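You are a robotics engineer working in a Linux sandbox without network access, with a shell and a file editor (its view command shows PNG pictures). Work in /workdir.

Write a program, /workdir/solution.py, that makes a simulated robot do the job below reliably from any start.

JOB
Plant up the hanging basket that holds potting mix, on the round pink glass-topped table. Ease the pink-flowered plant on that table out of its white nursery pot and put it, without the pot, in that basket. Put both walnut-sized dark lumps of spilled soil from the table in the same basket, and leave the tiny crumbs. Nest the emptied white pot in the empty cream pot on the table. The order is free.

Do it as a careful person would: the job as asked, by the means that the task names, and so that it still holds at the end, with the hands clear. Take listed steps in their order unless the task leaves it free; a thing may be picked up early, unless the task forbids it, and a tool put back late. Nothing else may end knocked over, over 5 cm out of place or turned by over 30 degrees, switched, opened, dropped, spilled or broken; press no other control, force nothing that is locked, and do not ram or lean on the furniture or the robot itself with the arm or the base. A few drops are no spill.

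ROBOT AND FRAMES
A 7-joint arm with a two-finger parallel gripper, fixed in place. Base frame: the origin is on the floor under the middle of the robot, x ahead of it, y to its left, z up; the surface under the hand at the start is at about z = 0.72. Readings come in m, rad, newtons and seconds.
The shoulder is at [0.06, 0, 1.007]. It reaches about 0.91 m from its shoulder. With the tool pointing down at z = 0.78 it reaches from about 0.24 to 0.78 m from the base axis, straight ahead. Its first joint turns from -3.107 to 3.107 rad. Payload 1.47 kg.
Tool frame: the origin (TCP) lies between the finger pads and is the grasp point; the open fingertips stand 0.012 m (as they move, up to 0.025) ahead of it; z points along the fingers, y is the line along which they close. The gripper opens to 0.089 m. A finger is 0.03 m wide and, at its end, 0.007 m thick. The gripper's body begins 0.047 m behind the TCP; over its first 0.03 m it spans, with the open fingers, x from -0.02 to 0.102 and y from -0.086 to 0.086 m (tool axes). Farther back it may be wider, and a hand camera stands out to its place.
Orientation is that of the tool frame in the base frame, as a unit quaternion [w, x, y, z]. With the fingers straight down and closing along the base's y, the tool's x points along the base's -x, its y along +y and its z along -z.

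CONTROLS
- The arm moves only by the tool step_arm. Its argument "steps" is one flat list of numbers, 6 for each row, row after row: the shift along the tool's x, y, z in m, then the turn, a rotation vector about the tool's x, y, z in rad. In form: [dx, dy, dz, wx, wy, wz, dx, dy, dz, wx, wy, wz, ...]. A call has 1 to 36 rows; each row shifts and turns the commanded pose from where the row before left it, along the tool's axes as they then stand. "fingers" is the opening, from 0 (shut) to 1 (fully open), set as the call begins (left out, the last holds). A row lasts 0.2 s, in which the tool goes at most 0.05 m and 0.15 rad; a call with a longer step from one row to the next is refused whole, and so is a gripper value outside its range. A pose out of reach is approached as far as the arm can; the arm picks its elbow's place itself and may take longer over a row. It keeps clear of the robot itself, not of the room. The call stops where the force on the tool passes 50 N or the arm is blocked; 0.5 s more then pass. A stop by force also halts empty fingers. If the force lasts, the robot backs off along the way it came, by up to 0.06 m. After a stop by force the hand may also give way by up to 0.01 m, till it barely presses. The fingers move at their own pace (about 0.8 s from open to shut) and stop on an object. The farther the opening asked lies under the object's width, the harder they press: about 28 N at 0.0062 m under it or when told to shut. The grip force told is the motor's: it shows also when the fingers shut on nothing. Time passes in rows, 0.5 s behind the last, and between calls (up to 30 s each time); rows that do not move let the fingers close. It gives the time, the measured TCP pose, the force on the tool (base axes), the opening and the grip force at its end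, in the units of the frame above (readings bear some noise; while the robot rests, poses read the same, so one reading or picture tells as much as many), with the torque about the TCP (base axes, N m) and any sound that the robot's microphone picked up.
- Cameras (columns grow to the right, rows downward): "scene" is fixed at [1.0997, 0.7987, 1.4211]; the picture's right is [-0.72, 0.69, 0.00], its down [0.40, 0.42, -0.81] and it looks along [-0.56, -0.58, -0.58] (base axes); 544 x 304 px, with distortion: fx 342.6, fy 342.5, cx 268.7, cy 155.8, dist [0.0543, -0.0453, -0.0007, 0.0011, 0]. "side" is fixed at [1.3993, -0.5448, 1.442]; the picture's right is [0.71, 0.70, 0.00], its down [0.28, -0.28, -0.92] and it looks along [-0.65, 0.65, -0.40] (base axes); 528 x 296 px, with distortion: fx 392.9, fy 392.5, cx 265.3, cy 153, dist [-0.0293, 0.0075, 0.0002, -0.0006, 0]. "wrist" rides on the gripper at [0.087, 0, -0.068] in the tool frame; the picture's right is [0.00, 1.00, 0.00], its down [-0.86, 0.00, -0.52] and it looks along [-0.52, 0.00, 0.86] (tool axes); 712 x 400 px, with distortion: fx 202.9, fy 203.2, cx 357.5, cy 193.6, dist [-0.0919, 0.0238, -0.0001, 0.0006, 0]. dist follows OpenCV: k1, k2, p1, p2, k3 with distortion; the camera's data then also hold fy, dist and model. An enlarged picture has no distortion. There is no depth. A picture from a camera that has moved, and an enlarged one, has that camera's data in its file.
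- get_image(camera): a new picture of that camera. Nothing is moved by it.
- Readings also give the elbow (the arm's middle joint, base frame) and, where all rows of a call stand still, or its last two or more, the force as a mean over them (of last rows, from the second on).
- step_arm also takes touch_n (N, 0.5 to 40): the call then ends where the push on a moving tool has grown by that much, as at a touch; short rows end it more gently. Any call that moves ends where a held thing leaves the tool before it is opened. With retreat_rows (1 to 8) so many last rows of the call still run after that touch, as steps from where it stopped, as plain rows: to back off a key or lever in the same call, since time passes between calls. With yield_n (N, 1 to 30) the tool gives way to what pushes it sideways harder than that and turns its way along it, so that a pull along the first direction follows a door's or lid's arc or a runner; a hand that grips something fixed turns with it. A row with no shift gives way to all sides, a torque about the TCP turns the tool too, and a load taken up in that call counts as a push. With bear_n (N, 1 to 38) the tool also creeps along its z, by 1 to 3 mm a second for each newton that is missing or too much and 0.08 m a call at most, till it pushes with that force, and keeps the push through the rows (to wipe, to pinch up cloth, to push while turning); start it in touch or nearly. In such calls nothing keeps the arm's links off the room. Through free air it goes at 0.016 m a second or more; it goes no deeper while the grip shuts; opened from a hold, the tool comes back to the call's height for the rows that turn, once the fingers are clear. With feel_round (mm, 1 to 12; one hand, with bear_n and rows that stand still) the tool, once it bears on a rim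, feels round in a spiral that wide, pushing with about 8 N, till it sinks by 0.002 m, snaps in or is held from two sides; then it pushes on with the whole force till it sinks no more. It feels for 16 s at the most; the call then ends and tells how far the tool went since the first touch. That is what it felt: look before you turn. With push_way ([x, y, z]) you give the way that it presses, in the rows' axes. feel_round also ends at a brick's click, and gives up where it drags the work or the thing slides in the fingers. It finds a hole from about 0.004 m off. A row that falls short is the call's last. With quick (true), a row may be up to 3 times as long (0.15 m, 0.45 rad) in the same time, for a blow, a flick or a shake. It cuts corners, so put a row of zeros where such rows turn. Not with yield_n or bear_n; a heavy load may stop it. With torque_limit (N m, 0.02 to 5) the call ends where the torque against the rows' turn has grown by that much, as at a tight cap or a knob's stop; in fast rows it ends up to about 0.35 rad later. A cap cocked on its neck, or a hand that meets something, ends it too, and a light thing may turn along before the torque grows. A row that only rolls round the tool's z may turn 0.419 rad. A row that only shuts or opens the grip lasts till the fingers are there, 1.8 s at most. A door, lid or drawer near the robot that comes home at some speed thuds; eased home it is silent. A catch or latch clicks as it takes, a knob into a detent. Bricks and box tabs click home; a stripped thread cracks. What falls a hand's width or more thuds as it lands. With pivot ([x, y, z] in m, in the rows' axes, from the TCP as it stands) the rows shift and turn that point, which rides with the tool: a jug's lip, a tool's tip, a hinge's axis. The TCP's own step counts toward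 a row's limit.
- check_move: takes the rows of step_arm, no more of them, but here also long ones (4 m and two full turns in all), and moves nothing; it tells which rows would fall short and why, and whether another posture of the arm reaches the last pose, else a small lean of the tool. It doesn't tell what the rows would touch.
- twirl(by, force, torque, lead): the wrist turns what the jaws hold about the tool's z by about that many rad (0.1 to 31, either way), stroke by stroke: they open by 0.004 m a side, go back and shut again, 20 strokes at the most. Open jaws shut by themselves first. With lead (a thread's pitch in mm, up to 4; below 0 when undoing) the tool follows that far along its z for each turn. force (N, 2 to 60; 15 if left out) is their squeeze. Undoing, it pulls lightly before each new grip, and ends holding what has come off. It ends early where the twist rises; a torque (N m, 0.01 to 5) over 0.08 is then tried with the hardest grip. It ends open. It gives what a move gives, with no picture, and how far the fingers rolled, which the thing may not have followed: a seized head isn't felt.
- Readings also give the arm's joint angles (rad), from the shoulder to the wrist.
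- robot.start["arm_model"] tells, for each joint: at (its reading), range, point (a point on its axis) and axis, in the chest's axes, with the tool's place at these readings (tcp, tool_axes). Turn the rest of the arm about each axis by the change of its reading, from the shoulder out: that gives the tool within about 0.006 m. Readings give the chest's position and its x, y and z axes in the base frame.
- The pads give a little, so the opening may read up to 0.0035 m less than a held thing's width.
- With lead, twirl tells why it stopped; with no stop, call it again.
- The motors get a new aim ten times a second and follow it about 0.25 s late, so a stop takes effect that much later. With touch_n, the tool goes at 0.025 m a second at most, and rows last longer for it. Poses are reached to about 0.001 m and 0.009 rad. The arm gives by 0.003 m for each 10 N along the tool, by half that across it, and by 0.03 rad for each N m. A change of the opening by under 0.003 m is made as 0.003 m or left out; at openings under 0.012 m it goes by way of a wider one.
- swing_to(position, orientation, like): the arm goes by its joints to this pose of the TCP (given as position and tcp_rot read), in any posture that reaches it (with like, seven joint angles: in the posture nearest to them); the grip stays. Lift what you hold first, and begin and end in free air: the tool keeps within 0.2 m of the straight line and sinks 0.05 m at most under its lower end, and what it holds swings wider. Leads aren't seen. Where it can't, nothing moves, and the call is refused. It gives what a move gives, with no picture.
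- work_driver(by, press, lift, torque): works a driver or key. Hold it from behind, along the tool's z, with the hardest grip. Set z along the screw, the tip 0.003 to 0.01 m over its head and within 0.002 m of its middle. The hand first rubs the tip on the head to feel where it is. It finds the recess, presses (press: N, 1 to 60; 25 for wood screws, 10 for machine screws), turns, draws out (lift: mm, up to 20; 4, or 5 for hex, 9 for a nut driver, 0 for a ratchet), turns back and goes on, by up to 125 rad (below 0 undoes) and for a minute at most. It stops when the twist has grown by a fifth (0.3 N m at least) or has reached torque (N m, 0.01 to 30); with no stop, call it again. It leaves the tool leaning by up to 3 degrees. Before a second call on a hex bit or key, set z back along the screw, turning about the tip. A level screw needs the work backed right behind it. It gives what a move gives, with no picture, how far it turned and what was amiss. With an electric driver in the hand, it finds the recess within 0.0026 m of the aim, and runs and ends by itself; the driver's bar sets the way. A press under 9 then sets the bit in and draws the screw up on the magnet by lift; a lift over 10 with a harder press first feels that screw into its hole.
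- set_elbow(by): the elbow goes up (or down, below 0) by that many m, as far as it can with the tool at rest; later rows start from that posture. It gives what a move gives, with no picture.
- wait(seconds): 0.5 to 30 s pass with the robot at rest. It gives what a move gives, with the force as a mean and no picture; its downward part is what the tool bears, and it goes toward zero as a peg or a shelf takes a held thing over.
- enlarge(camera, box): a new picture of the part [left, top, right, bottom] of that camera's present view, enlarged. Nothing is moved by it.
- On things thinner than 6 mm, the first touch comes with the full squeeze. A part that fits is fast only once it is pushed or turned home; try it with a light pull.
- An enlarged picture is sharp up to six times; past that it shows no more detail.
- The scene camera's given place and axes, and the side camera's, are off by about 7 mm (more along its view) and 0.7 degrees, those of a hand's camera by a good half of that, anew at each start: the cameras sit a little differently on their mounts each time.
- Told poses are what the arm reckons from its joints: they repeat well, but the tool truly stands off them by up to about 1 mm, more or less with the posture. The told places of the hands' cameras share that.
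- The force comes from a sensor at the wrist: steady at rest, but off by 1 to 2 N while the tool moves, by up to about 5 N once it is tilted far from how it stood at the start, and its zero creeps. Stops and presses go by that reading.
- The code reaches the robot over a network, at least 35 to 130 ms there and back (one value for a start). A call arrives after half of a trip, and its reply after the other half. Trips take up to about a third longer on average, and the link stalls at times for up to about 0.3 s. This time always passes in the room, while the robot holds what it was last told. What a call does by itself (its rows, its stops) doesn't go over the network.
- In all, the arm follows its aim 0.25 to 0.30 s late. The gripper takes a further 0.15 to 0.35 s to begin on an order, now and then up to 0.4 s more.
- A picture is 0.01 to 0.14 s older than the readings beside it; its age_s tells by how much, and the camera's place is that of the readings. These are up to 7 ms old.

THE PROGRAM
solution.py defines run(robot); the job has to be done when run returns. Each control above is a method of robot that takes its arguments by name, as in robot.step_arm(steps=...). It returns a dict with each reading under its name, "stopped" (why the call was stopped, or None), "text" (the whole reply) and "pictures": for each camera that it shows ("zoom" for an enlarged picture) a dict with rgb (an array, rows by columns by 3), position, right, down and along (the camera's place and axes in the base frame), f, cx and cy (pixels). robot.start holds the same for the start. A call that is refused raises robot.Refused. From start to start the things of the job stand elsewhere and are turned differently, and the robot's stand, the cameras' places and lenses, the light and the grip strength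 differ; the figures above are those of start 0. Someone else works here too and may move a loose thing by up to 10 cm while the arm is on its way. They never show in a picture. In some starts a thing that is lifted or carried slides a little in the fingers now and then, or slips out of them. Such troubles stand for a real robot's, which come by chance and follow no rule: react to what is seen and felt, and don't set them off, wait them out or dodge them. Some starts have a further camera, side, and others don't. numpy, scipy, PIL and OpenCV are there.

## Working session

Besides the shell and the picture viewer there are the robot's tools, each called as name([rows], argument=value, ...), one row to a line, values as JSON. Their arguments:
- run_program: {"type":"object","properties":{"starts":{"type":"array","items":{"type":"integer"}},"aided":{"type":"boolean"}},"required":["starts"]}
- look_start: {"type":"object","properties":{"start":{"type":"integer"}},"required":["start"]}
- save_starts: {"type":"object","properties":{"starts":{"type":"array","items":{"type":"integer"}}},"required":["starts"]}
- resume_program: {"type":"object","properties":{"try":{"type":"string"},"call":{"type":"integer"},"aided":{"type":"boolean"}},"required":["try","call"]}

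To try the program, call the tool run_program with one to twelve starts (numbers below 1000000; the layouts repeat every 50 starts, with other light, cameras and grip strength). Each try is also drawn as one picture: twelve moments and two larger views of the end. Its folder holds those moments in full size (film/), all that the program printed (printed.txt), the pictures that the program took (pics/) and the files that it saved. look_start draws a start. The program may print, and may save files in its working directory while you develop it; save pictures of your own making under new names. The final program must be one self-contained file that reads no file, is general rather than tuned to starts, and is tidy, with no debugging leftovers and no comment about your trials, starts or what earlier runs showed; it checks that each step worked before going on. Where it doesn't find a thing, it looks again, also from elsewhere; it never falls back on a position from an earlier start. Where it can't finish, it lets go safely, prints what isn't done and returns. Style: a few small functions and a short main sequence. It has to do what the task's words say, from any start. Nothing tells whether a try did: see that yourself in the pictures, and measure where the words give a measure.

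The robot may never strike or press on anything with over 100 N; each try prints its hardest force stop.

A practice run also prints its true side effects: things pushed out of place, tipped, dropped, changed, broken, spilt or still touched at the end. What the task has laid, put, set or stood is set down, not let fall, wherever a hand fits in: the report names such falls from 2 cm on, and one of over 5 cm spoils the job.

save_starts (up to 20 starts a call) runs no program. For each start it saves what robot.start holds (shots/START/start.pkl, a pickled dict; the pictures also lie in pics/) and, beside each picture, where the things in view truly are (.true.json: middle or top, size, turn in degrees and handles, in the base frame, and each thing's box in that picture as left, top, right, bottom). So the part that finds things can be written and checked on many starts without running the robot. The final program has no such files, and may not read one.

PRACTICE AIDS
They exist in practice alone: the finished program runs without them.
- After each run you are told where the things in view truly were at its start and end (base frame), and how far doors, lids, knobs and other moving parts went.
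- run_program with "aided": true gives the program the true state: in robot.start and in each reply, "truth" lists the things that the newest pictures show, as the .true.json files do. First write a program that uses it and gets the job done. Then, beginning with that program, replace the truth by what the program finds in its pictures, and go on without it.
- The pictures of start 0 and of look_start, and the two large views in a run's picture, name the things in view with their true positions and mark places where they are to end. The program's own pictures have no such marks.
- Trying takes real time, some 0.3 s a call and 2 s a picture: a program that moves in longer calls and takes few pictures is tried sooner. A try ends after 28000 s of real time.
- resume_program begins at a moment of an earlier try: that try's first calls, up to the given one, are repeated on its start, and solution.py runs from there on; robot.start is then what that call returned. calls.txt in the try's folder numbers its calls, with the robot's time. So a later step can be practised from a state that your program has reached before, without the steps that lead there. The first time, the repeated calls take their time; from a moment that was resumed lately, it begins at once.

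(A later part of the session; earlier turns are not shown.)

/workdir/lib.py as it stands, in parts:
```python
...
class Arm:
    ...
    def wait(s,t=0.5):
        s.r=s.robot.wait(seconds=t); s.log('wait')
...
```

View /workdir/runs/053_start0/film.png

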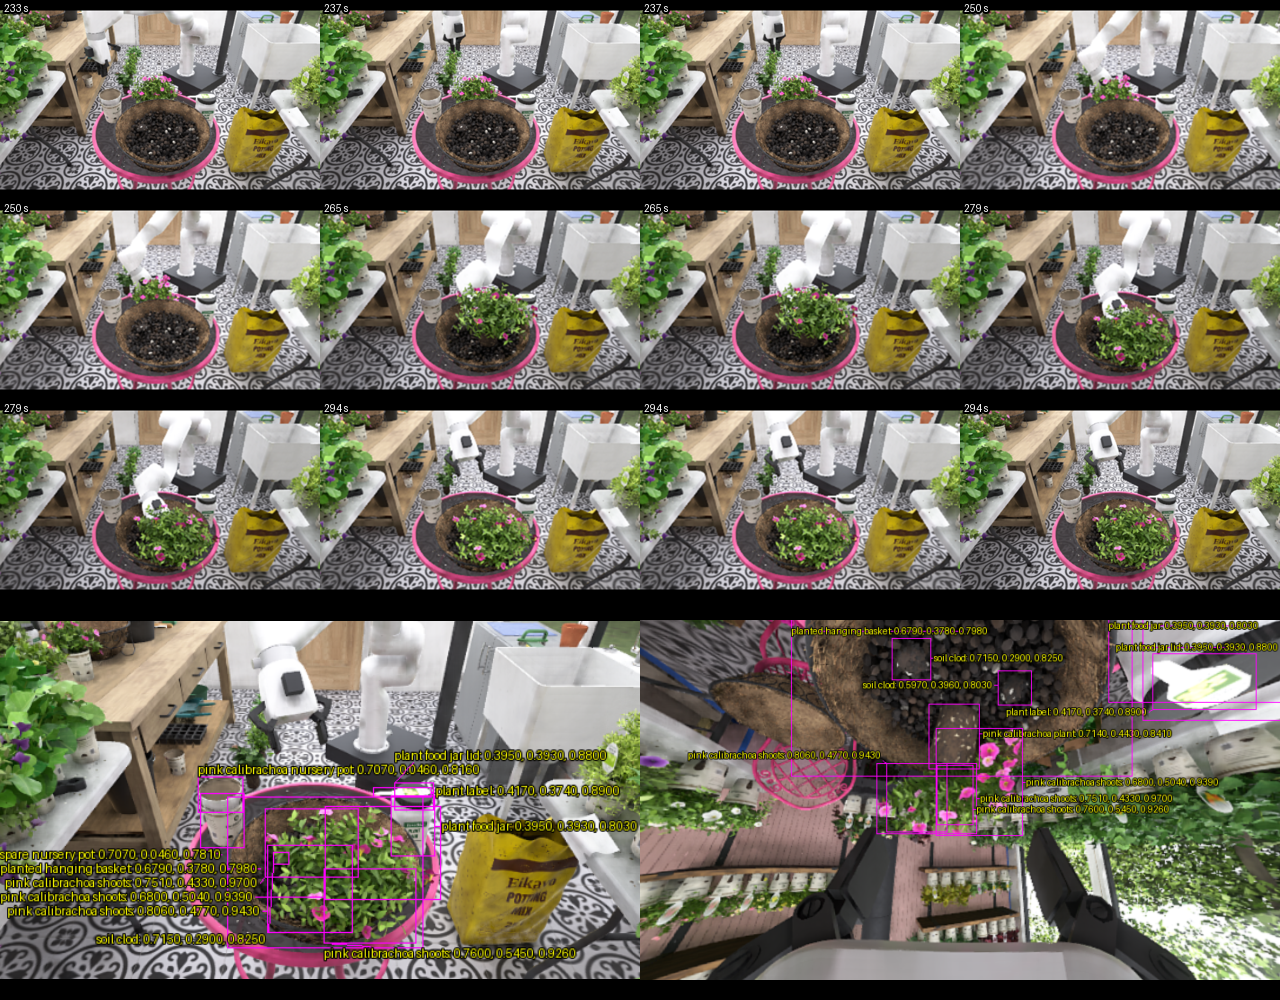

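```bash
cd /workdir; ls
```

```text
ball.py
com.py
e1.py
e10.py
e11.py
e12.py
e13.py
e14.py
e15.py
e16.py
e17.py
e18.py
e19.py
e2.py
e20.py
e21.py
e22.py
e23.py
e24.py
e25.py
e26.py
e27.py
e28.py
e29.py
e3.py
e30.py
e31.py
e32.py
e33.py
e34.py
e35.py
e36.py
e37.py
e38.py
e39.py
e4.py
e40.py
e5.py
e6.py
e7.py
e8.py
e9.py
hmap.py
kin1.py
kin2.py
kin3.py
lay.py
lib.py
mk.sh
ortho.py
pics
pics.py
pour.py
runs
shots
solution.py
st0.py
start0
tools.py
trial.py
trial2.py
v
```

```bash
cd /workdir; cat lib.py st0.py com.py pour.py ball.py; echo ------; cat e40.py
```

```text
import numpy as np, cv2, json
from scipy.spatial.transform import Rotation as Rot
LOG=open('log.txt','w')
def log(*a): print(*a,file=LOG,flush=True)
def rot_of(r):
    w,x,y,z=r['tcp_rot']; return Rot.from_quat([x,y,z,w]).as_matrix()
def rv2m(v): return Rot.from_rotvec(v).as_matrix()
def frame(az,pitch=0.0,roll=0.0):
    """fingers down, camera looking towards azimuth az; pitch leans the fingers towards az"""
    R=Rot.from_euler('z',az).as_matrix()@Rot.from_euler('y',-pitch).as_matrix()@np.diag([-1.,1,-1])
    return R@Rot.from_euler('z',roll).as_matrix()
class Kin:
    def __init__(s,st):
        m=st['arm_model']; c=np.array(st['chest position'])
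        s.at=np.array(m['at']); s.lim=np.array(m['range']); s.pt=np.array(m['point'])+c
        s.ax=np.array(m['axis']); s.ax/=np.linalg.norm(s.ax,axis=1)[:,None]
        s.p0=np.array(st['position']); s.R0=rot_of(st)
    def fk(s,q):
        R=np.eye(3); t=np.zeros(3); P=[];A=[]
        for Ri,pt,ax in zip(rv2m(s.ax*(q-s.at)[:,None]),s.pt,s.ax):
            P.append(R@pt+t); A.append(R@ax)
            t=t+R@(pt-Ri@pt); R=R@Ri
        return R@s.p0+t,R@s.R0,np.array(P),np.array(A)
    def ik(s,q,p,R,n=4):
        q=np.array(q,float)
        for _ in range(n):
            pc,Rc,P,A=s.fk(q)
            e=np.r_[p-pc,0.3*Rot.from_matrix(R@Rc.T).as_rotvec()]
            J=np.vstack([np.cross(A,pc-P).T,0.3*A.T]); J[:,2]*=0.3
            d=J.T@np.linalg.solve(J@J.T+1e-4*np.eye(6),e); d[2]*=0.3
            q+=d*min(1,0.4/max(np.abs(d).max(),1e-9))
        return q,np.linalg.norm(e)
class Arm:
    def __init__(s,robot):
        s.robot=robot; s.r=robot.start; s.kin=Kin(robot.start if 'arm_model' in robot.start and robot.start['time_s']==0 else ST0)
    @property
    def p(s): return np.array(s.r['position'])
    @property
    def R(s): return rot_of(s.r)
    @property
    def q(s): return np.array(s.r['joint angles'])
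    @property
    def F(s): return np.array(s.r['ft_force'])
    def path(s,p,R,step,turn):
        p0,R0=s.p,s.R; p=np.array(p,float)
        c=np.cross(R0[:,2],R[:,2]); sw=c/max(np.linalg.norm(c),1e-9)*np.arctan2(np.linalg.norm(c),R0[:,2]@R[:,2])
        tw=Rot.from_matrix((rv2m(sw)@R0).T@R).as_rotvec()[2]
        pose=lambda u,tw:(p0+u*(p-p0),rv2m(sw*u)@R0@rv2m([0,0,tw*u]))
        if np.linalg.norm(sw)+abs(tw)>0.1 or np.linalg.norm(p-p0)>0.1:
            q=s.q
            for u in np.linspace(0,1,9)[1:]: q,_=s.kin.ik(q,*pose(u,tw),2)
            if abs(q[6])>np.pi+0.1: tw-=np.sign(q[6])*2*np.pi
        n=max(1,int(np.ceil(max(np.linalg.norm(p-p0)/step,np.hypot(np.linalg.norm(sw),tw)/turn))))
        return [pose(i/n,tw) for i in range(n+1)]
    def go(s,p,R=None,step=0.04,turn=0.13,**k):
        R=s.R if R is None else R
        P=s.path(p,R,step,turn)
        rows=[np.r_[a[1].T@(b[0]-a[0]),Rot.from_matrix(a[1].T@b[1]).as_rotvec()] for a,b in zip(P,P[1:])]
        for i in range(0,len(rows),36):
            s.r=s.robot.step_arm(steps=[float(v) for r in rows[i:i+36] for v in r],**k)
            if s.r['stopped']: break
        s.log('go',p)
        e=np.linalg.norm(s.p-p); er=np.linalg.norm(Rot.from_matrix(s.R.T@R).as_rotvec())
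        if not s.r['stopped'] and (e>0.006 or er>0.04): log('   SHORT',round(e,3),round(er,3),s.r['joint angles'],s.r['text'][:200].replace('\n',' '))
        return s.r
    def grip(s,w,n=1):
        s.r=s.robot.step_arm(steps=[0.]*6*n,fingers=float(np.clip(w/0.089,0,1))); s.log('grip %.4f'%w)
    def wait(s,t=0.5):
        s.r=s.robot.wait(seconds=t); s.log('wait')
    def log(s,tag,p=None):
        r=s.r
        log(tag,'->',np.round(r['position'],3),'F',r['ft_force'],'T',r['wrist_torque'],'w',r['grip_width'],r['finger_force'],(r['stopped'] or '')[8:50],*[ r[k] for k in r if 'sound' in k],state(r))
def thing(r,name):
    return [t for t in r.get('truth',[]) if t['name']==name]
def state(r):
    pl=thing(r,'pink calibrachoa plant'); po=thing(r,'pink calibrachoa nursery pot'); sh=thing(r,'pink calibrachoa shoots')
    if not pl: return ''
    pl=pl[0]; o={}
    for t in sh:
        d=np.array(t['pivot'])-pl['centre']; ax=t['axis']
        o[int(round((np.degrees(np.arctan2(-ax[0],ax[1]))-pl['yaw']-45)/90))%4]=t['now']
    return '| pl %s y%d t%d'%(pl['centre'],pl['yaw'],pl['tilt'])+(' pot %s t%d'%(po[0]['centre'],po[0]['tilt']) if po else '')+' sh '+' '.join(str(o.get(i,'-')) for i in range(4))
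def which(robot):
    import pickle
    return STARTS[round(robot.start['position'][0],3),round(robot.start['position'][1],3)]
STARTS= {(0.338, 0.413): 0, (0.377, 0.272): 1, (0.359, -0.105): 2, (0.373, 0.01): 3, (0.213, 0.411): 4, (0.387, 0.055): 5, (0.391, -0.043): 6, (0.364, 0.018): 7, (0.366, 0.139): 8, (0.294, 0.126): 9, (0.291, 0.36): 10, (0.336, 0.415): 11, (0.44, 0.185): 12, (0.335, 0.143): 13, (0.417, 0.25): 14, (0.354, -0.101): 15, (0.39, -0.028): 16, (0.38, -0.043): 17, (0.361, 0.152): 18, (0.383, -0.08): 19, (0.397, 0.253): 20, (0.303, 0.103): 21, (0.381, 0.075): 22, (0.313, 0.215): 23, (0.185, 0.307): 24, (0.374, 0.273): 25, (0.394, 0.033): 26, (0.346, 0.406): 27, (0.251, 0.441): 28, (0.388, 0.005): 29, (0.368, 0.31): 30, (0.188, 0.413): 31, (0.352, 0.267): 32, (0.377, 0.105): 33, (0.377, 0.378): 34, (0.383, -0.083): 35, (0.216, 0.423): 36, (0.12, 0.447): 37, (0.384, 0.079): 38, (0.372, 0.121): 39, (0.22, 0.411): 40, (0.474, 0.246): 41, (0.249, 0.333): 42, (0.438, 0.176): 43, (0.344, 0.246): 44, (0.356, 0.398): 45, (0.409, 0.051): 46, (0.383, -0.021): 47, (0.36, 0.155): 48, (0.372, 0.275): 49}
ST0={'arm_model': {'at': [0.97564, 0.08762, 0.00279, 1.50901, -0.00105, 1.54601, -2.16386], 'range': [[-3.05433, 3.05433], [-2.02458, 2.05949], [-3.05433, 3.05433], [-0.05236, 3.15905], [-3.05433, 3.05433], [-1.65806, 3.10669], [-3.05433, 3.05433]], 'point': [[0.06, 0.0, 0.0], [0.06, 0.0, 0.0], [0.0744, 0.0212, 0.2919], [0.1036, 0.0646, 0.2873], [0.2959, 0.3503, 0.3559], [0.2959, 0.3503, 0.3559], [0.3383, 0.4132, 0.2589]], 'axis': [[0.0, 0.0, 1.0], [-0.8281, 0.5606, 0.0], [0.049, 0.0724, 0.9962], [-0.8296, 0.5583, 0.0002], [0.5582, 0.8293, -0.0258], [-0.8296, 0.5583, -0.0008], [0.0002, -0.0012, -1.0]], 'slides': [False, False, False, False, False, False, False], 'tcp':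 [0.3383, 0.413, 0.1091], 'tool_axes': [[-1.0, -0.0006, -0.0002], [-0.0006, 1.0, -0.0012], [0.0002, -0.0012, -1.0]]}, 'chest position': [-0.0001, -0.0, 1.0069], 'position': [0.3382, 0.4131, 1.116], 'tcp_rot': [0.0, -0.001, 1.0, -0.001]}
rad=np.radians; EZ=np.array([0,0,1.])
def quat(R):
    x,y,z,w=Rot.from_matrix(R).as_quat(); return [float(v) for v in (w,x,y,z)]
def dirv(az): return np.array([np.cos(az),np.sin(az),0])
def poses(a,P,**k):
    P=[(a.p,a.R)]+list(P)
    rows=[np.r_[s[1].T@(e[0]-s[0]),Rot.from_matrix(s[1].T@e[1]).as_rotvec()] for s,e in zip(P,P[1:])]
    for i in range(0,len(rows),36):
        a.r=a.robot.step_arm(steps=[float(v) for r in rows[i:i+36] for v in r],**k); a.log('poses')
        if a.r['stopped']: break
def squeeze(a,w,f):
    while w>0.012:
        w-=0.0031; a.grip(w,1)
        if a.r['finger_force']>f: break
    return w
def swing(a,p,R,like):
    a.r=a.robot.swing_to(position=[float(v) for v in p],orientation=quat(R),like=[float(v) for v in like]); a.log('swing'); log(a.q)
def up(az,b,roll=0): return frame(rad(az),rad(90-b),np.pi+rad(roll))
def pics(a,box=[110,90,290,210]):
    a.robot.get_image(camera='wrist'); a.robot.enlarge(camera='side',box=box)
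TZ=0.72
def side(a,az,b,h,send,roll=50):
    P=plant_pose(a)[0]
    R=up(az,b); Rr=up(az,b+5,roll); u=dirv(rad(az)); p=np.r_[P,0.72+h]
    log('SIDE',az,b,h)
    a.go(p-0.19*u+[0,0,0.33],up(az,90),fingers=0.0)
    a.go(p-0.19*u+[0,0,0.12],up(az,35,roll/2)); log(a.q)
    a.go(p-0.15*u+[0,0,0.03],Rr); log(a.q)
    a.go(p-0.075*u+[0,0,0.005],Rr,step=0.02)
    a.go(p-0.075*u,R,turn=0.08); log(a.q)
    a.grip(0.089,1)
    for s in [0.03,0.015,0.01,0.005,0.0]:
        if s>=send: a.go(p-s*u,R,step=0.004)
    log(a.q)
    return np.r_[P,0.72],u,R
def potpose(az,th,pt,where,tcp=(-0.009,0.037),brel=10):
    """tool pose with the pot tilted by th and its point pt=(F,A) at `where`"""
    u=dirv(rad(az)); t=rad(th); A=np.sin(t)*u+np.cos(t)*EZ; F=np.cos(t)*u-np.sin(t)*EZ
    return where+(tcp[0]-pt[0])*F+(tcp[1]-pt[1])*A, up(az,brel+th)
def rel(a):
    pl=thing(a.r,'pink calibrachoa plant'); po=thing(a.r,'pink calibrachoa nursery pot')
    if pl and po: log('      out %.3f'%np.linalg.norm(np.array(pl[0]['centre'])-po[0]['centre']),'b %.0f'%np.degrees(np.arctan2(-a.R[2,2],a.R[2,0])),np.round(a.q,2))
def axes(az,th):
    u=dirv(rad(az)); t=rad(th); return np.cos(t)*u-np.sin(t)*EZ,np.sin(t)*u+np.cos(t)*EZ
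def plant_axis(a):
    pl=thing(a.r,'pink calibrachoa plant')[0]; sh=thing(a.r,'pink calibrachoa shoots')
    c=np.array(pl['centre']); ax=[np.array(s['axis']) for s in sh]
    n=max((np.cross(x,y) for x in ax for y in ax),key=np.linalg.norm); n/=np.linalg.norm(n)
    return c,n*np.sign(n@(np.array(sh[0]['pivot'])-c))
def stand(a,S,az):
    k=dict(tcp=(0.003,0.038),brel=-3)
    a.go(a.p+[0,0,0.05],step=0.02)
    a.go(*potpose(az,40,(0,0),S+[0,0,0.09],**k)); rel(a)
    a.go(*potpose(az,15,(0.0375,0),S+0.0375*dirv(rad(az))+[0,0,0.02],**k)); rel(a)
    a.go(a.p-[0,0,0.025],step=0.004,touch_n=2)
    a.grip(0.089); a.go(a.p-0.08*dirv(rad(az)),step=0.008); rel(a)
    a.go(a.p-0.03*dirv(rad(az))+[0,0,0.2],up(az,50))
def plant(a,B,az1):
    a.robot.get_image(camera='scene'); a.wait()
    c,A=plant_axis(a); az=np.degrees(np.arctan2(A[1],A[0])); th=np.degrees(np.arccos(A[2])); log('plant',c,az,th)
    o=c-0.0525*A
    k=dict(tcp=(-0.1,0.0),brel=10); p,R=potpose(az,th,(0,0),o,**k)
    a.go(p*[1,1,0]+[0,0,1.0],R,fingers=1.0); a.go(p,R); a.robot.get_image(camera='wrist')
    for t in ((-0.03,0.005),(-0.006,0.02),(-0.002,0.035)):
        k=dict(tcp=t,brel=10); a.go(*potpose(az,th,(0,0),o,**k),step=0.008); rel(a)
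    w=squeeze(a,0.083,14); a.wait(); pics(a,[100,100,280,220]); a.wait()
    e=(0.033,0); F,A=axes(az,th); E=o+0.033*F
    poses(a,[potpose(az+(az1-az)*s*s,th*(1-s),e,E+[0,0,0.06*s*s],**k) for s in np.linspace(0,0.8,13)[1:]]); rel(a)
    a.go(*potpose(az1,15,(0,0),np.r_[E[:2],0.92],**k)); rel(a)
    a.go(*potpose(az1,15,(0,0),np.r_[B[:2],0.92],**k)); rel(a)
    a.go(*potpose(az1,15,(0,0),np.r_[B[:2],0.86],**k),step=0.02); rel(a); pics(a,[200,80,380,200]); a.wait()
    a.go(a.p-[0,0,0.1],step=0.004,touch_n=5); rel(a)
    a.grip(0.089); a.wait(); a.go(a.p-0.09*a.R[:,2],step=0.01); rel(a)
    a.go(a.p-0.06*a.R[:,2]+[0,0,0.1]); pics(a,[200,80,380,200]); a.wait()
def laydown(a,P,az0,az,E):
    k=dict(tcp=(-0.016,0.038),brel=12); e=(0.0375,0)
    E0=P+0.0375*dirv(rad(az0)); L=[]
    for s in np.linspace(0,1,15)[1:]:
        L.append(potpose(az0+(az-az0)*s,55*s,e,E0+(E-E0)*min(1,s*1.5)+[0,0,0.018],**k))
    poses(a,L[:7]); rel(a); poses(a,L[7:]); rel(a)
    poses(a,[potpose(az,55+17*s,e,E+[0,0,0.018-0.015*s],**k) for s in np.linspace(0,1,6)[1:]]); rel(a)
    a.grip(0.089); rel(a)
    k=dict(tcp=(-0.017,0.035),brel=-3); a.go(*potpose(az,74,e,E,**k),step=0.005,turn=0.05); rel(a)
    k=dict(tcp=(0.003,0.035),brel=-3); a.go(*potpose(az,74,e,E,**k),step=0.005); rel(a)
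    a.grip(0.079); a.wait()
def pour(a,az,E):
    u=dirv(rad(az)); k=dict(tcp=(0.003,0.035),brel=-3)
    for x,z,th in ((0.116,0.03,84),(0.11,0.05,95),(0.08,0.052,95),(0.05,0.05,95),(0.03,0.035,95),(0.015,0.02,96),(0.0,0.004,97),(-0.02,0.003,97),(-0.045,0.03,95)):
        a.go(*potpose(az,th,(0.0535,0.122),E+x*u+[0,0,z],**k),step=0.005,turn=0.04); rel(a)
def unit(v): return v/np.linalg.norm(v)
def plant_frame(a):
    c,A=plant_axis(a); sh=thing(a.r,'pink calibrachoa shoots')
    s=min(sh,key=lambda s:(np.array(s['centre'])-c)@A); d=np.array(s['pivot'])-c; d=unit(d-A*(d@A))
    ax=np.array(s['axis']); d=unit(np.cross(ax,A))*np.sign(np.cross(ax,A)@d)
    br=rv2m(A*rad(20))@d; top=unit(EZ-A*A[2]); left=np.cross(top,A)
    ang=np.degrees(np.arctan2(br@left,br@top))
    log('plant',c,np.round(A,2),'branch left of top by',round(ang),[(round((np.array(s['centre'])-c)@A,3),s['now']) for s in sh])
    return c-0.0525*A,A,ang
def hold(o,A,F,f,h,beta):
    z=np.cos(rad(beta))*F-np.sin(rad(beta))*A; x=np.sin(rad(beta))*F+np.cos(rad(beta))*A
    return o+f*F+h*A,np.column_stack([x,np.cross(z,x),z])
def inhand(a,name='pink calibrachoa plant'):
    t=thing(a.r,name)
    if t: log('      inhand',np.round(a.R.T@(np.array(t[0]['centre'])-a.p)*1000),np.round(a.q,2))
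def ballgrasp(a,h=0.028,beta=10,force=14):
    a.robot.get_image(camera='scene'); a.wait()
    o,A,ang=plant_frame(a); top=unit(EZ-A*A[2])
    chi=0 if abs(ang)>55 else -np.sign(ang)*min(30,55-abs(ang))
    F=-(rv2m(-A*rad(chi))@top); log('chi',chi,F)
    p,R=hold(o,A,F,-0.11,-0.01,beta)
    a.go(p*[1,1,0]+[0,0,1.02],R,fingers=1.0); a.robot.get_image(camera='wrist'); a.go(p,R); a.robot.get_image(camera='wrist')
    for f,hh in ((-0.03,0.0),(-0.006,0.012),(-0.002,h)):
        a.go(*hold(o,A,F,f,hh,beta),step=0.008)
    w=squeeze(a,0.083,force); a.wait(); inhand(a); pics(a,[100,100,280,220]); a.wait()
    return o,A,F
def holdd(o,A,F,f,h,beta):
    p,R=hold(o,A,F,f,h,beta); return p,R@np.diag([-1.,-1,1])
def ballgrasp2(a,h=0.06,beta=13,force=14):
    a.robot.get_image(camera='scene'); a.wait()
    o,A,ang=plant_frame(a); top=unit(EZ-A*A[2])
    chi=0 if abs(ang)>60 else -np.sign(ang)*min(32,60-abs(ang))
    F=-(rv2m(-A*rad(chi))@top); log('chi',chi,F)
    p,R=holdd(o,A,F,-0.11,0.01,beta)
    a.go(p*[1,1,0]+[0,0,1.02],R,fingers=1.0); a.robot.get_image(camera='wrist'); a.go(p,R); a.robot.get_image(camera='wrist')
    for f,hh in ((-0.03,0.015),(-0.005,0.025),(-0.004,0.045),(-0.004,h)):
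        a.go(*holdd(o,A,F,f,hh,beta),step=0.008)
    w=squeeze(a,0.086,force); a.wait(); inhand(a); pics(a,[100,100,280,220]); a.wait()
    return o,A,F
def right_and_carry(a,A,B,h,beta,az,off,th):
    R0=a.R; p0=a.p
    w=unit(np.cross(A,EZ))*np.arccos(A[2])
    poses(a,[(p0+[0,0,0.1*s],rv2m(w*s)@R0) for s in np.linspace(0,0.95,16)[1:]]); inhand(a)
    u=dirv(rad(az))
    def pose(th,o):
        F,A=axes(az,th); return holdd(np.array(o),A,F,-0.004,h,beta)
    a.go(*pose(th,np.r_[a.p[:2],0.915]),step=0.02)
    T=B+off*u
    a.go(*pose(th,np.r_[T[:2],0.915]),step=0.025); inhand(a)
    a.go(*pose(th,np.r_[T[:2],0.83]),step=0.01); inhand(a)
def leave(a,az):
    u=dirv(rad(az)); p=a.p; b0=np.degrees(np.arcsin(-a.R[2,2]))
    a.grip(0.089); a.wait()
    for r,z,b in ((0.025,0.008,b0+3),(0.06,0.02,28),(0.085,0.036,35),(0.105,0.06,40),(0.14,0.09,42),(0.17,0.2,50)):
        a.go(p-r*u+[0,0,z],frame(rad(az),rad(90-b)),step=0.007,turn=0.05)
------
def run(robot):
    a=Arm(robot); B=np.array([0.679,0.379,0.72]); beta=13; h=0.072
    a.go([0.5,0.0,1.05],frame(rad(80)))
    o,A,F=ballgrasp2(a,h,beta)
    right_and_carry(a,A,B,h,beta,70,0.05,4)
    F0=a.F[2]
    for i in range(12):
        a.go(a.p-[0,0,0.005],step=0.003); inhand(a)
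        if a.F[2]-F0>6: break
    leave(a,70); pics(a,[200,60,400,200]); a.wait(3)
```

```bash
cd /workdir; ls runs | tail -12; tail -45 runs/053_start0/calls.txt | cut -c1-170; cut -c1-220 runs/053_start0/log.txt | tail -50
```

```text
043_start0
044_start0
045_start0
046_start0
047_start0
048_start0
049_start0
050_start0
051_start0
051_start3
052_start0
053_start0
121 231.7 s step_arm
122 232.9 s step_arm
123 233.0 s get_image
124 233.2 s enlarge
125 234.5 s wait
126 237.3 s step_arm
127 237.4 s get_image
128 238.5 s wait
129 240.2 s step_arm
130 240.3 s get_image
131 242.0 s step_arm
132 242.1 s get_image
133 244.7 s step_arm
134 246.2 s step_arm
135 247.5 s step_arm
136 249.0 s step_arm
137 250.2 s step_arm
138 251.4 s wait
139 251.5 s get_image
140 251.6 s enlarge
141 252.7 s wait
142 256.4 s step_arm
143 258.2 s step_arm
144 262.7 s step_arm
145 265.2 s step_arm
146 266.2 s step_arm
147 267.4 s step_arm
148 268.6 s step_arm
149 269.7 s step_arm
150 270.8 s step_arm
151 271.8 s step_arm
152 272.9 s step_arm
153 273.9 s step_arm
154 275.0 s step_arm
155 276.7 s step_arm
156 277.8 s wait
157 279.2 s step_arm
158 281.1 s step_arm
159 282.8 s step_arm
160 284.4 s step_arm
161 286.5 s step_arm
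162 290.6 s step_arm
163 290.7 s get_image
164 290.8 s enlarge
165 294.4 s wait
go -> [5.010e-01 1.000e-03 1.051e+00] F [0.3, -0.5, 0.1] T [0.08, 0.04, 0.0] w 0.02 0.1  | pl [0.44, 0.052, 0.77] y-40 t69 pot [0.707, 0.046, 0.816] t1 sh -9.4 -6.6 -1.4 -1.6
wait -> [0.501 0.    1.051] F [0.4, -0.4, 0.0] T [0.07, 0.05, -0.01] w 0.02 0.0  | pl [0.44, 0.052, 0.77] y-40 t69 pot [0.707, 0.046, 0.816] t1 sh -9.4 -6.6 -1.4 -1.6
plant [0.44  0.052 0.77 ] [0.59 0.73 0.35] branch left of top by 28 [(np.float64(0.121), -1.6), (np.float64(0.099), -1.4), (np.float64(0.135), -9.4), (np.float64(0.132), -6.6)]
chi -31.509594303381082 [-0.21862278  0.56134691 -0.79818151]
go -> [ 0.439 -0.041  1.02 ] F [0.6, 1.1, 0.4] T [-0.16, 0.05, 0.07] w 0.0887 0.1  | pl [0.44, 0.052, 0.77] y-40 t69 pot [0.707, 0.046, 0.816] t1 sh -9.4 -6.6 -1.4 -1.6
go -> [ 0.438 -0.041  0.842] F [0.3, 0.6, 0.4] T [-0.1, 0.01, 0.03] w 0.0887 0.1  | pl [0.44, 0.052, 0.77] y-40 t69 pot [0.707, 0.046, 0.816] t1 sh -9.4 -6.6 -1.4 -1.6
go -> [0.424 0.008 0.78 ] F [0.5, 0.6, 0.8] T [-0.11, 0.0, 0.03] w 0.0887 0.1  | pl [0.44, 0.052, 0.77] y-40 t69 pot [0.707, 0.046, 0.816] t1 sh -9.4 -6.6 -1.4 -1.6
go -> [0.425 0.029 0.764] F [0.6, 0.7, 0.7] T [-0.12, 0.03, 0.05] w 0.0887 0.0  | pl [0.44, 0.052, 0.77] y-40 t69 pot [0.707, 0.046, 0.816] t1 sh -9.4 -6.6 -1.4 -1.6
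go -> [0.437 0.044 0.771] F [0.2, 0.1, 0.7] T [-0.07, 0.01, 0.06] w 0.0887 0.0  | pl [0.44, 0.052, 0.77] y-40 t69 pot [0.707, 0.046, 0.816] t1 sh -9.8 -6.7 -10.6 -1.6
go -> [0.453 0.064 0.781] F [0.2, 0.4, -0.4] T [-0.11, 0.0, 0.08] w 0.0887 0.1  | pl [0.444, 0.059, 0.77] y-42 t69 pot [0.707, 0.046, 0.816] t1 sh -11.6 -6.0 -22.3 -8.5
grip 0.0829 -> [0.453 0.064 0.781] F [0.3, 0.2, 0.6] T [-0.02, -0.06, 0.03] w 0.0844 18.4  | pl [0.443, 0.061, 0.77] y-42 t70 pot [0.707, 0.046, 0.816] t1 sh -12.2 -7.4 -19.8 -7.9
wait -> [0.453 0.064 0.781] F [0.4, 0.4, 0.6] T [-0.01, -0.06, 0.04] w 0.0844 17.9  | pl [0.443, 0.061, 0.77] y-42 t70 pot [0.707, 0.046, 0.816] t1 sh -12.2 -7.4 -19.8 -7.9
      inhand [ 9.  1. 12.] [ 0.73  0.52 -0.81  2.13  0.77  1.24  1.51]
wait -> [0.453 0.064 0.781] F [0.5, 0.5, 0.7] T [-0.02, -0.04, 0.04] w 0.0844 18.1  | pl [0.443, 0.061, 0.77] y-42 t70 pot [0.707, 0.046, 0.816] t1 sh -12.3 -7.4 -19.8 -7.9
poses -> [0.453 0.064 0.875] F [1.5, 2.6, -3.9] T [-0.08, 0.06, 0.12] w 0.0844 18.2  | pl [0.452, 0.071, 0.863] y-42 t7 pot [0.707, 0.046, 0.816] t1 sh 1.1 0.8 -17.4 -4.7
      inhand [10.  1. 11.] [ 0.27  0.38 -0.73  2.35  1.3   1.67  0.46]
go -> [0.452 0.064 0.987] F [1.1, 2.3, -4.1] T [-0.04, 0.04, 0.01] w 0.0844 17.7  | pl [0.453, 0.072, 0.975] y-55 t6 pot [0.707, 0.046, 0.816] t1 sh 1.0 0.8 -16.8 -4.0
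go -> [0.699 0.427 0.985] F [1.6, 2.2, -3.9] T [-0.06, 0.06, 0.06] w 0.0835 27.0  | pl [0.7, 0.433, 0.973] y-57 t11 pot [0.707, 0.046, 0.816] t1 sh 0.8 0.8 -12.3 -0.5
      inhand [ 9.  1. 10.] [ 0.71  0.69 -0.38  1.48  1.9   0.9   1.11]
go -> [0.696 0.426 0.903] F [1.4, 2.3, -4.3] T [-0.03, 0.04, 0.05] w 0.0835 27.4  | pl [0.697, 0.432, 0.891] y-57 t11 pot [0.707, 0.046, 0.816] t1 sh 0.8 0.8 -12.3 -0.5
      inhand [9. 1. 9.] [ 0.69  0.81 -0.35  1.49  2.02  0.93  0.95]
go -> [0.697 0.427 0.898] F [1.3, 2.2, -4.4] T [0.0, 0.03, 0.03] w 0.0835 27.3  | pl [0.697, 0.433, 0.886] y-57 t11 pot [0.707, 0.046, 0.816] t1 sh 0.8 0.8 -12.3 -0.5
      inhand [9. 2. 9.] [ 0.69  0.82 -0.35  1.49  2.03  0.94  0.94]
go -> [0.696 0.426 0.892] F [1.3, 2.2, -4.1] T [-0.06, 0.06, 0.04] w 0.0835 27.4  | pl [0.697, 0.432, 0.881] y-57 t11 pot [0.707, 0.046, 0.816] t1 sh 0.8 0.8 -12.2 -0.5
      inhand [9. 1. 9.] [ 0.68  0.83 -0.35  1.48  2.02  0.94  0.94]
go -> [0.697 0.427 0.888] F [1.4, 2.5, -4.0] T [-0.07, 0.05, 0.04] w 0.0835 26.9  | pl [0.698, 0.432, 0.876] y-57 t11 pot [0.707, 0.046, 0.816] t1 sh 0.8 0.8 -12.2 -0.5
      inhand [9. 0. 9.] [ 0.68  0.84 -0.34  1.48  2.03  0.95  0.93]
go -> [0.696 0.426 0.883] F [1.5, 2.6, -3.7] T [-0.11, 0.05, 0.04] w 0.0835 27.3  | pl [0.697, 0.432, 0.871] y-57 t11 pot [0.707, 0.046, 0.816] t1 sh 0.8 0.8 -12.2 -0.4
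      inhand [9. 1. 9.] [ 0.67  0.85 -0.34  1.48  2.04  0.95  0.92]
go -> [0.696 0.426 0.878] F [1.6, 2.2, -2.7] T [-0.21, 0.1, 0.06] w 0.0835 27.1  | pl [0.697, 0.432, 0.866] y-57 t11 pot [0.707, 0.046, 0.816] t1 sh 0.8 0.8 -12.2 -0.4
      inhand [10.  1.  9.] [ 0.67  0.86 -0.34  1.48  2.04  0.95  0.92]
go -> [0.696 0.426 0.873] F [1.9, 2.2, -2.1] T [-0.22, 0.08, 0.1] w 0.0835 27.3  | pl [0.697, 0.432, 0.861] y-57 t11 pot [0.707, 0.046, 0.816] t1 sh 0.8 0.8 -12.2 -0.4
      inhand [10.  1.  9.] [ 0.67  0.87 -0.34  1.47  2.04  0.95  0.91]
go -> [0.696 0.426 0.868] F [2.0, 2.0, -1.0] T [-0.21, 0.09, 0.09] w 0.0835 27.4  | pl [0.697, 0.432, 0.857] y-57 t11 pot [0.707, 0.046, 0.816] t1 sh 0.8 0.8 -12.1 -0.4
      inhand [9. 1. 9.] [ 0.66  0.87 -0.33  1.47  2.05  0.95  0.9 ]
go -> [0.697 0.426 0.864] F [2.4, 2.3, 0.0] T [-0.27, 0.09, 0.11] w 0.0835 27.5  | pl [0.697, 0.432, 0.852] y-57 t11 pot [0.707, 0.046, 0.816] t1 sh 0.8 0.8 -12.1 -0.4
      inhand [9. 2. 9.] [ 0.66  0.88 -0.33  1.46  2.05  0.95  0.89]
go -> [0.696 0.425 0.86 ] F [2.5, 2.1, 2.2] T [-0.36, 0.14, 0.1] w 0.0835 27.4  | pl [0.697, 0.431, 0.848] y-57 t11 pot [0.707, 0.046, 0.816] t1 sh 0.8 0.8 -12.1 -0.4
      inhand [10.  1.  9.] [ 0.66  0.89 -0.33  1.46  2.05  0.95  0.89]
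grip 0.0890 -> [0.696 0.425 0.86 ] F [2.4, 2.0, 1.4] T [-0.24, 0.11, 0.07] w 0.0887 0.1  | pl [0.71, 0.446, 0.842] y-54 t30 pot [0.707, 0.046, 0.816] t1 sh -0.7 -3.3 -4.0 -0.7
wait -> [0.696 0.425 0.86 ] F [2.5, 1.8, 1.2] T [-0.2, 0.1, 0.08] w 0.0887 0.5  | pl [0.71, 0.446, 0.842] y-54 t30 pot [0.707, 0.046, 0.816] t1 sh -0.8 -3.3 -4.0 -0.7
go -> [0.687 0.403 0.865] F [1.6, 2.5, -0.1] T [-0.07, 0.06, 0.05] w 0.0887 0.1  | pl [0.713, 0.444, 0.841] y-54 t30 pot [0.707, 0.046, 0.816] t1 sh -3.4 -3.3 -1.5 -0.7
go -> [0.676 0.369 0.88 ] F [1.1, 2.9, -0.3] T [-0.09, 0.06, -0.03] w 0.0887 0.1  | pl [0.713, 0.444, 0.841] y-54 t30 pot [0.707, 0.046, 0.816] t1 sh -3.9 -3.3 -0.5 -0.7
go -> [0.668 0.347 0.895] F [1.6, 4.9, -0.6] T [-0.07, 0.08, -0.03] w 0.0887 0.0  | pl [0.714, 0.444, 0.841] y-54 t30 pot [0.707, 0.046, 0.816] t1 sh -4.1 -3.2 -0.4 -0.7
go -> [0.66  0.325 0.921] F [0.4, 2.4, -0.9] T [-0.14, 0.02, -0.08] w 0.0887 0.0  | pl [0.714, 0.443, 0.841] y-54 t30 pot [0.707, 0.046, 0.816] t1 sh -4.6 -3.2 -0.4 -0.6
go -> [0.648 0.294 0.95 ] F [1.0, 1.8, -0.5] T [-0.12, 0.09, 0.02] w 0.0887 0.1  | pl [0.714, 0.443, 0.841] y-54 t30 pot [0.707, 0.046, 0.816] t1 sh -4.7 -3.2 -0.4 -0.6
go -> [0.638 0.266 1.06 ] F [0.9, 1.3, -0.5] T [-0.11, 0.09, 0.02] w 0.0887 0.1  | pl [0.714, 0.443, 0.841] y-54 t30 pot [0.707, 0.046, 0.816] t1 sh -4.8 -3.2 -0.4 -0.6
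wait -> [0.638 0.266 1.06 ] F [1.0, 1.3, -0.7] T [-0.09, 0.1, 0.02] w 0.0887 0.1  | pl [0.714, 0.443, 0.841] y-53 t30 pot [0.707, 0.046, 0.816] t1 sh -4.9 -3.2 -0.4 -0.6
```

```bash
cd /workdir; cat > solution.py <<'E'
def run(robot):
    robot.wait(seconds=2)
E
```

```text
(no output)
```

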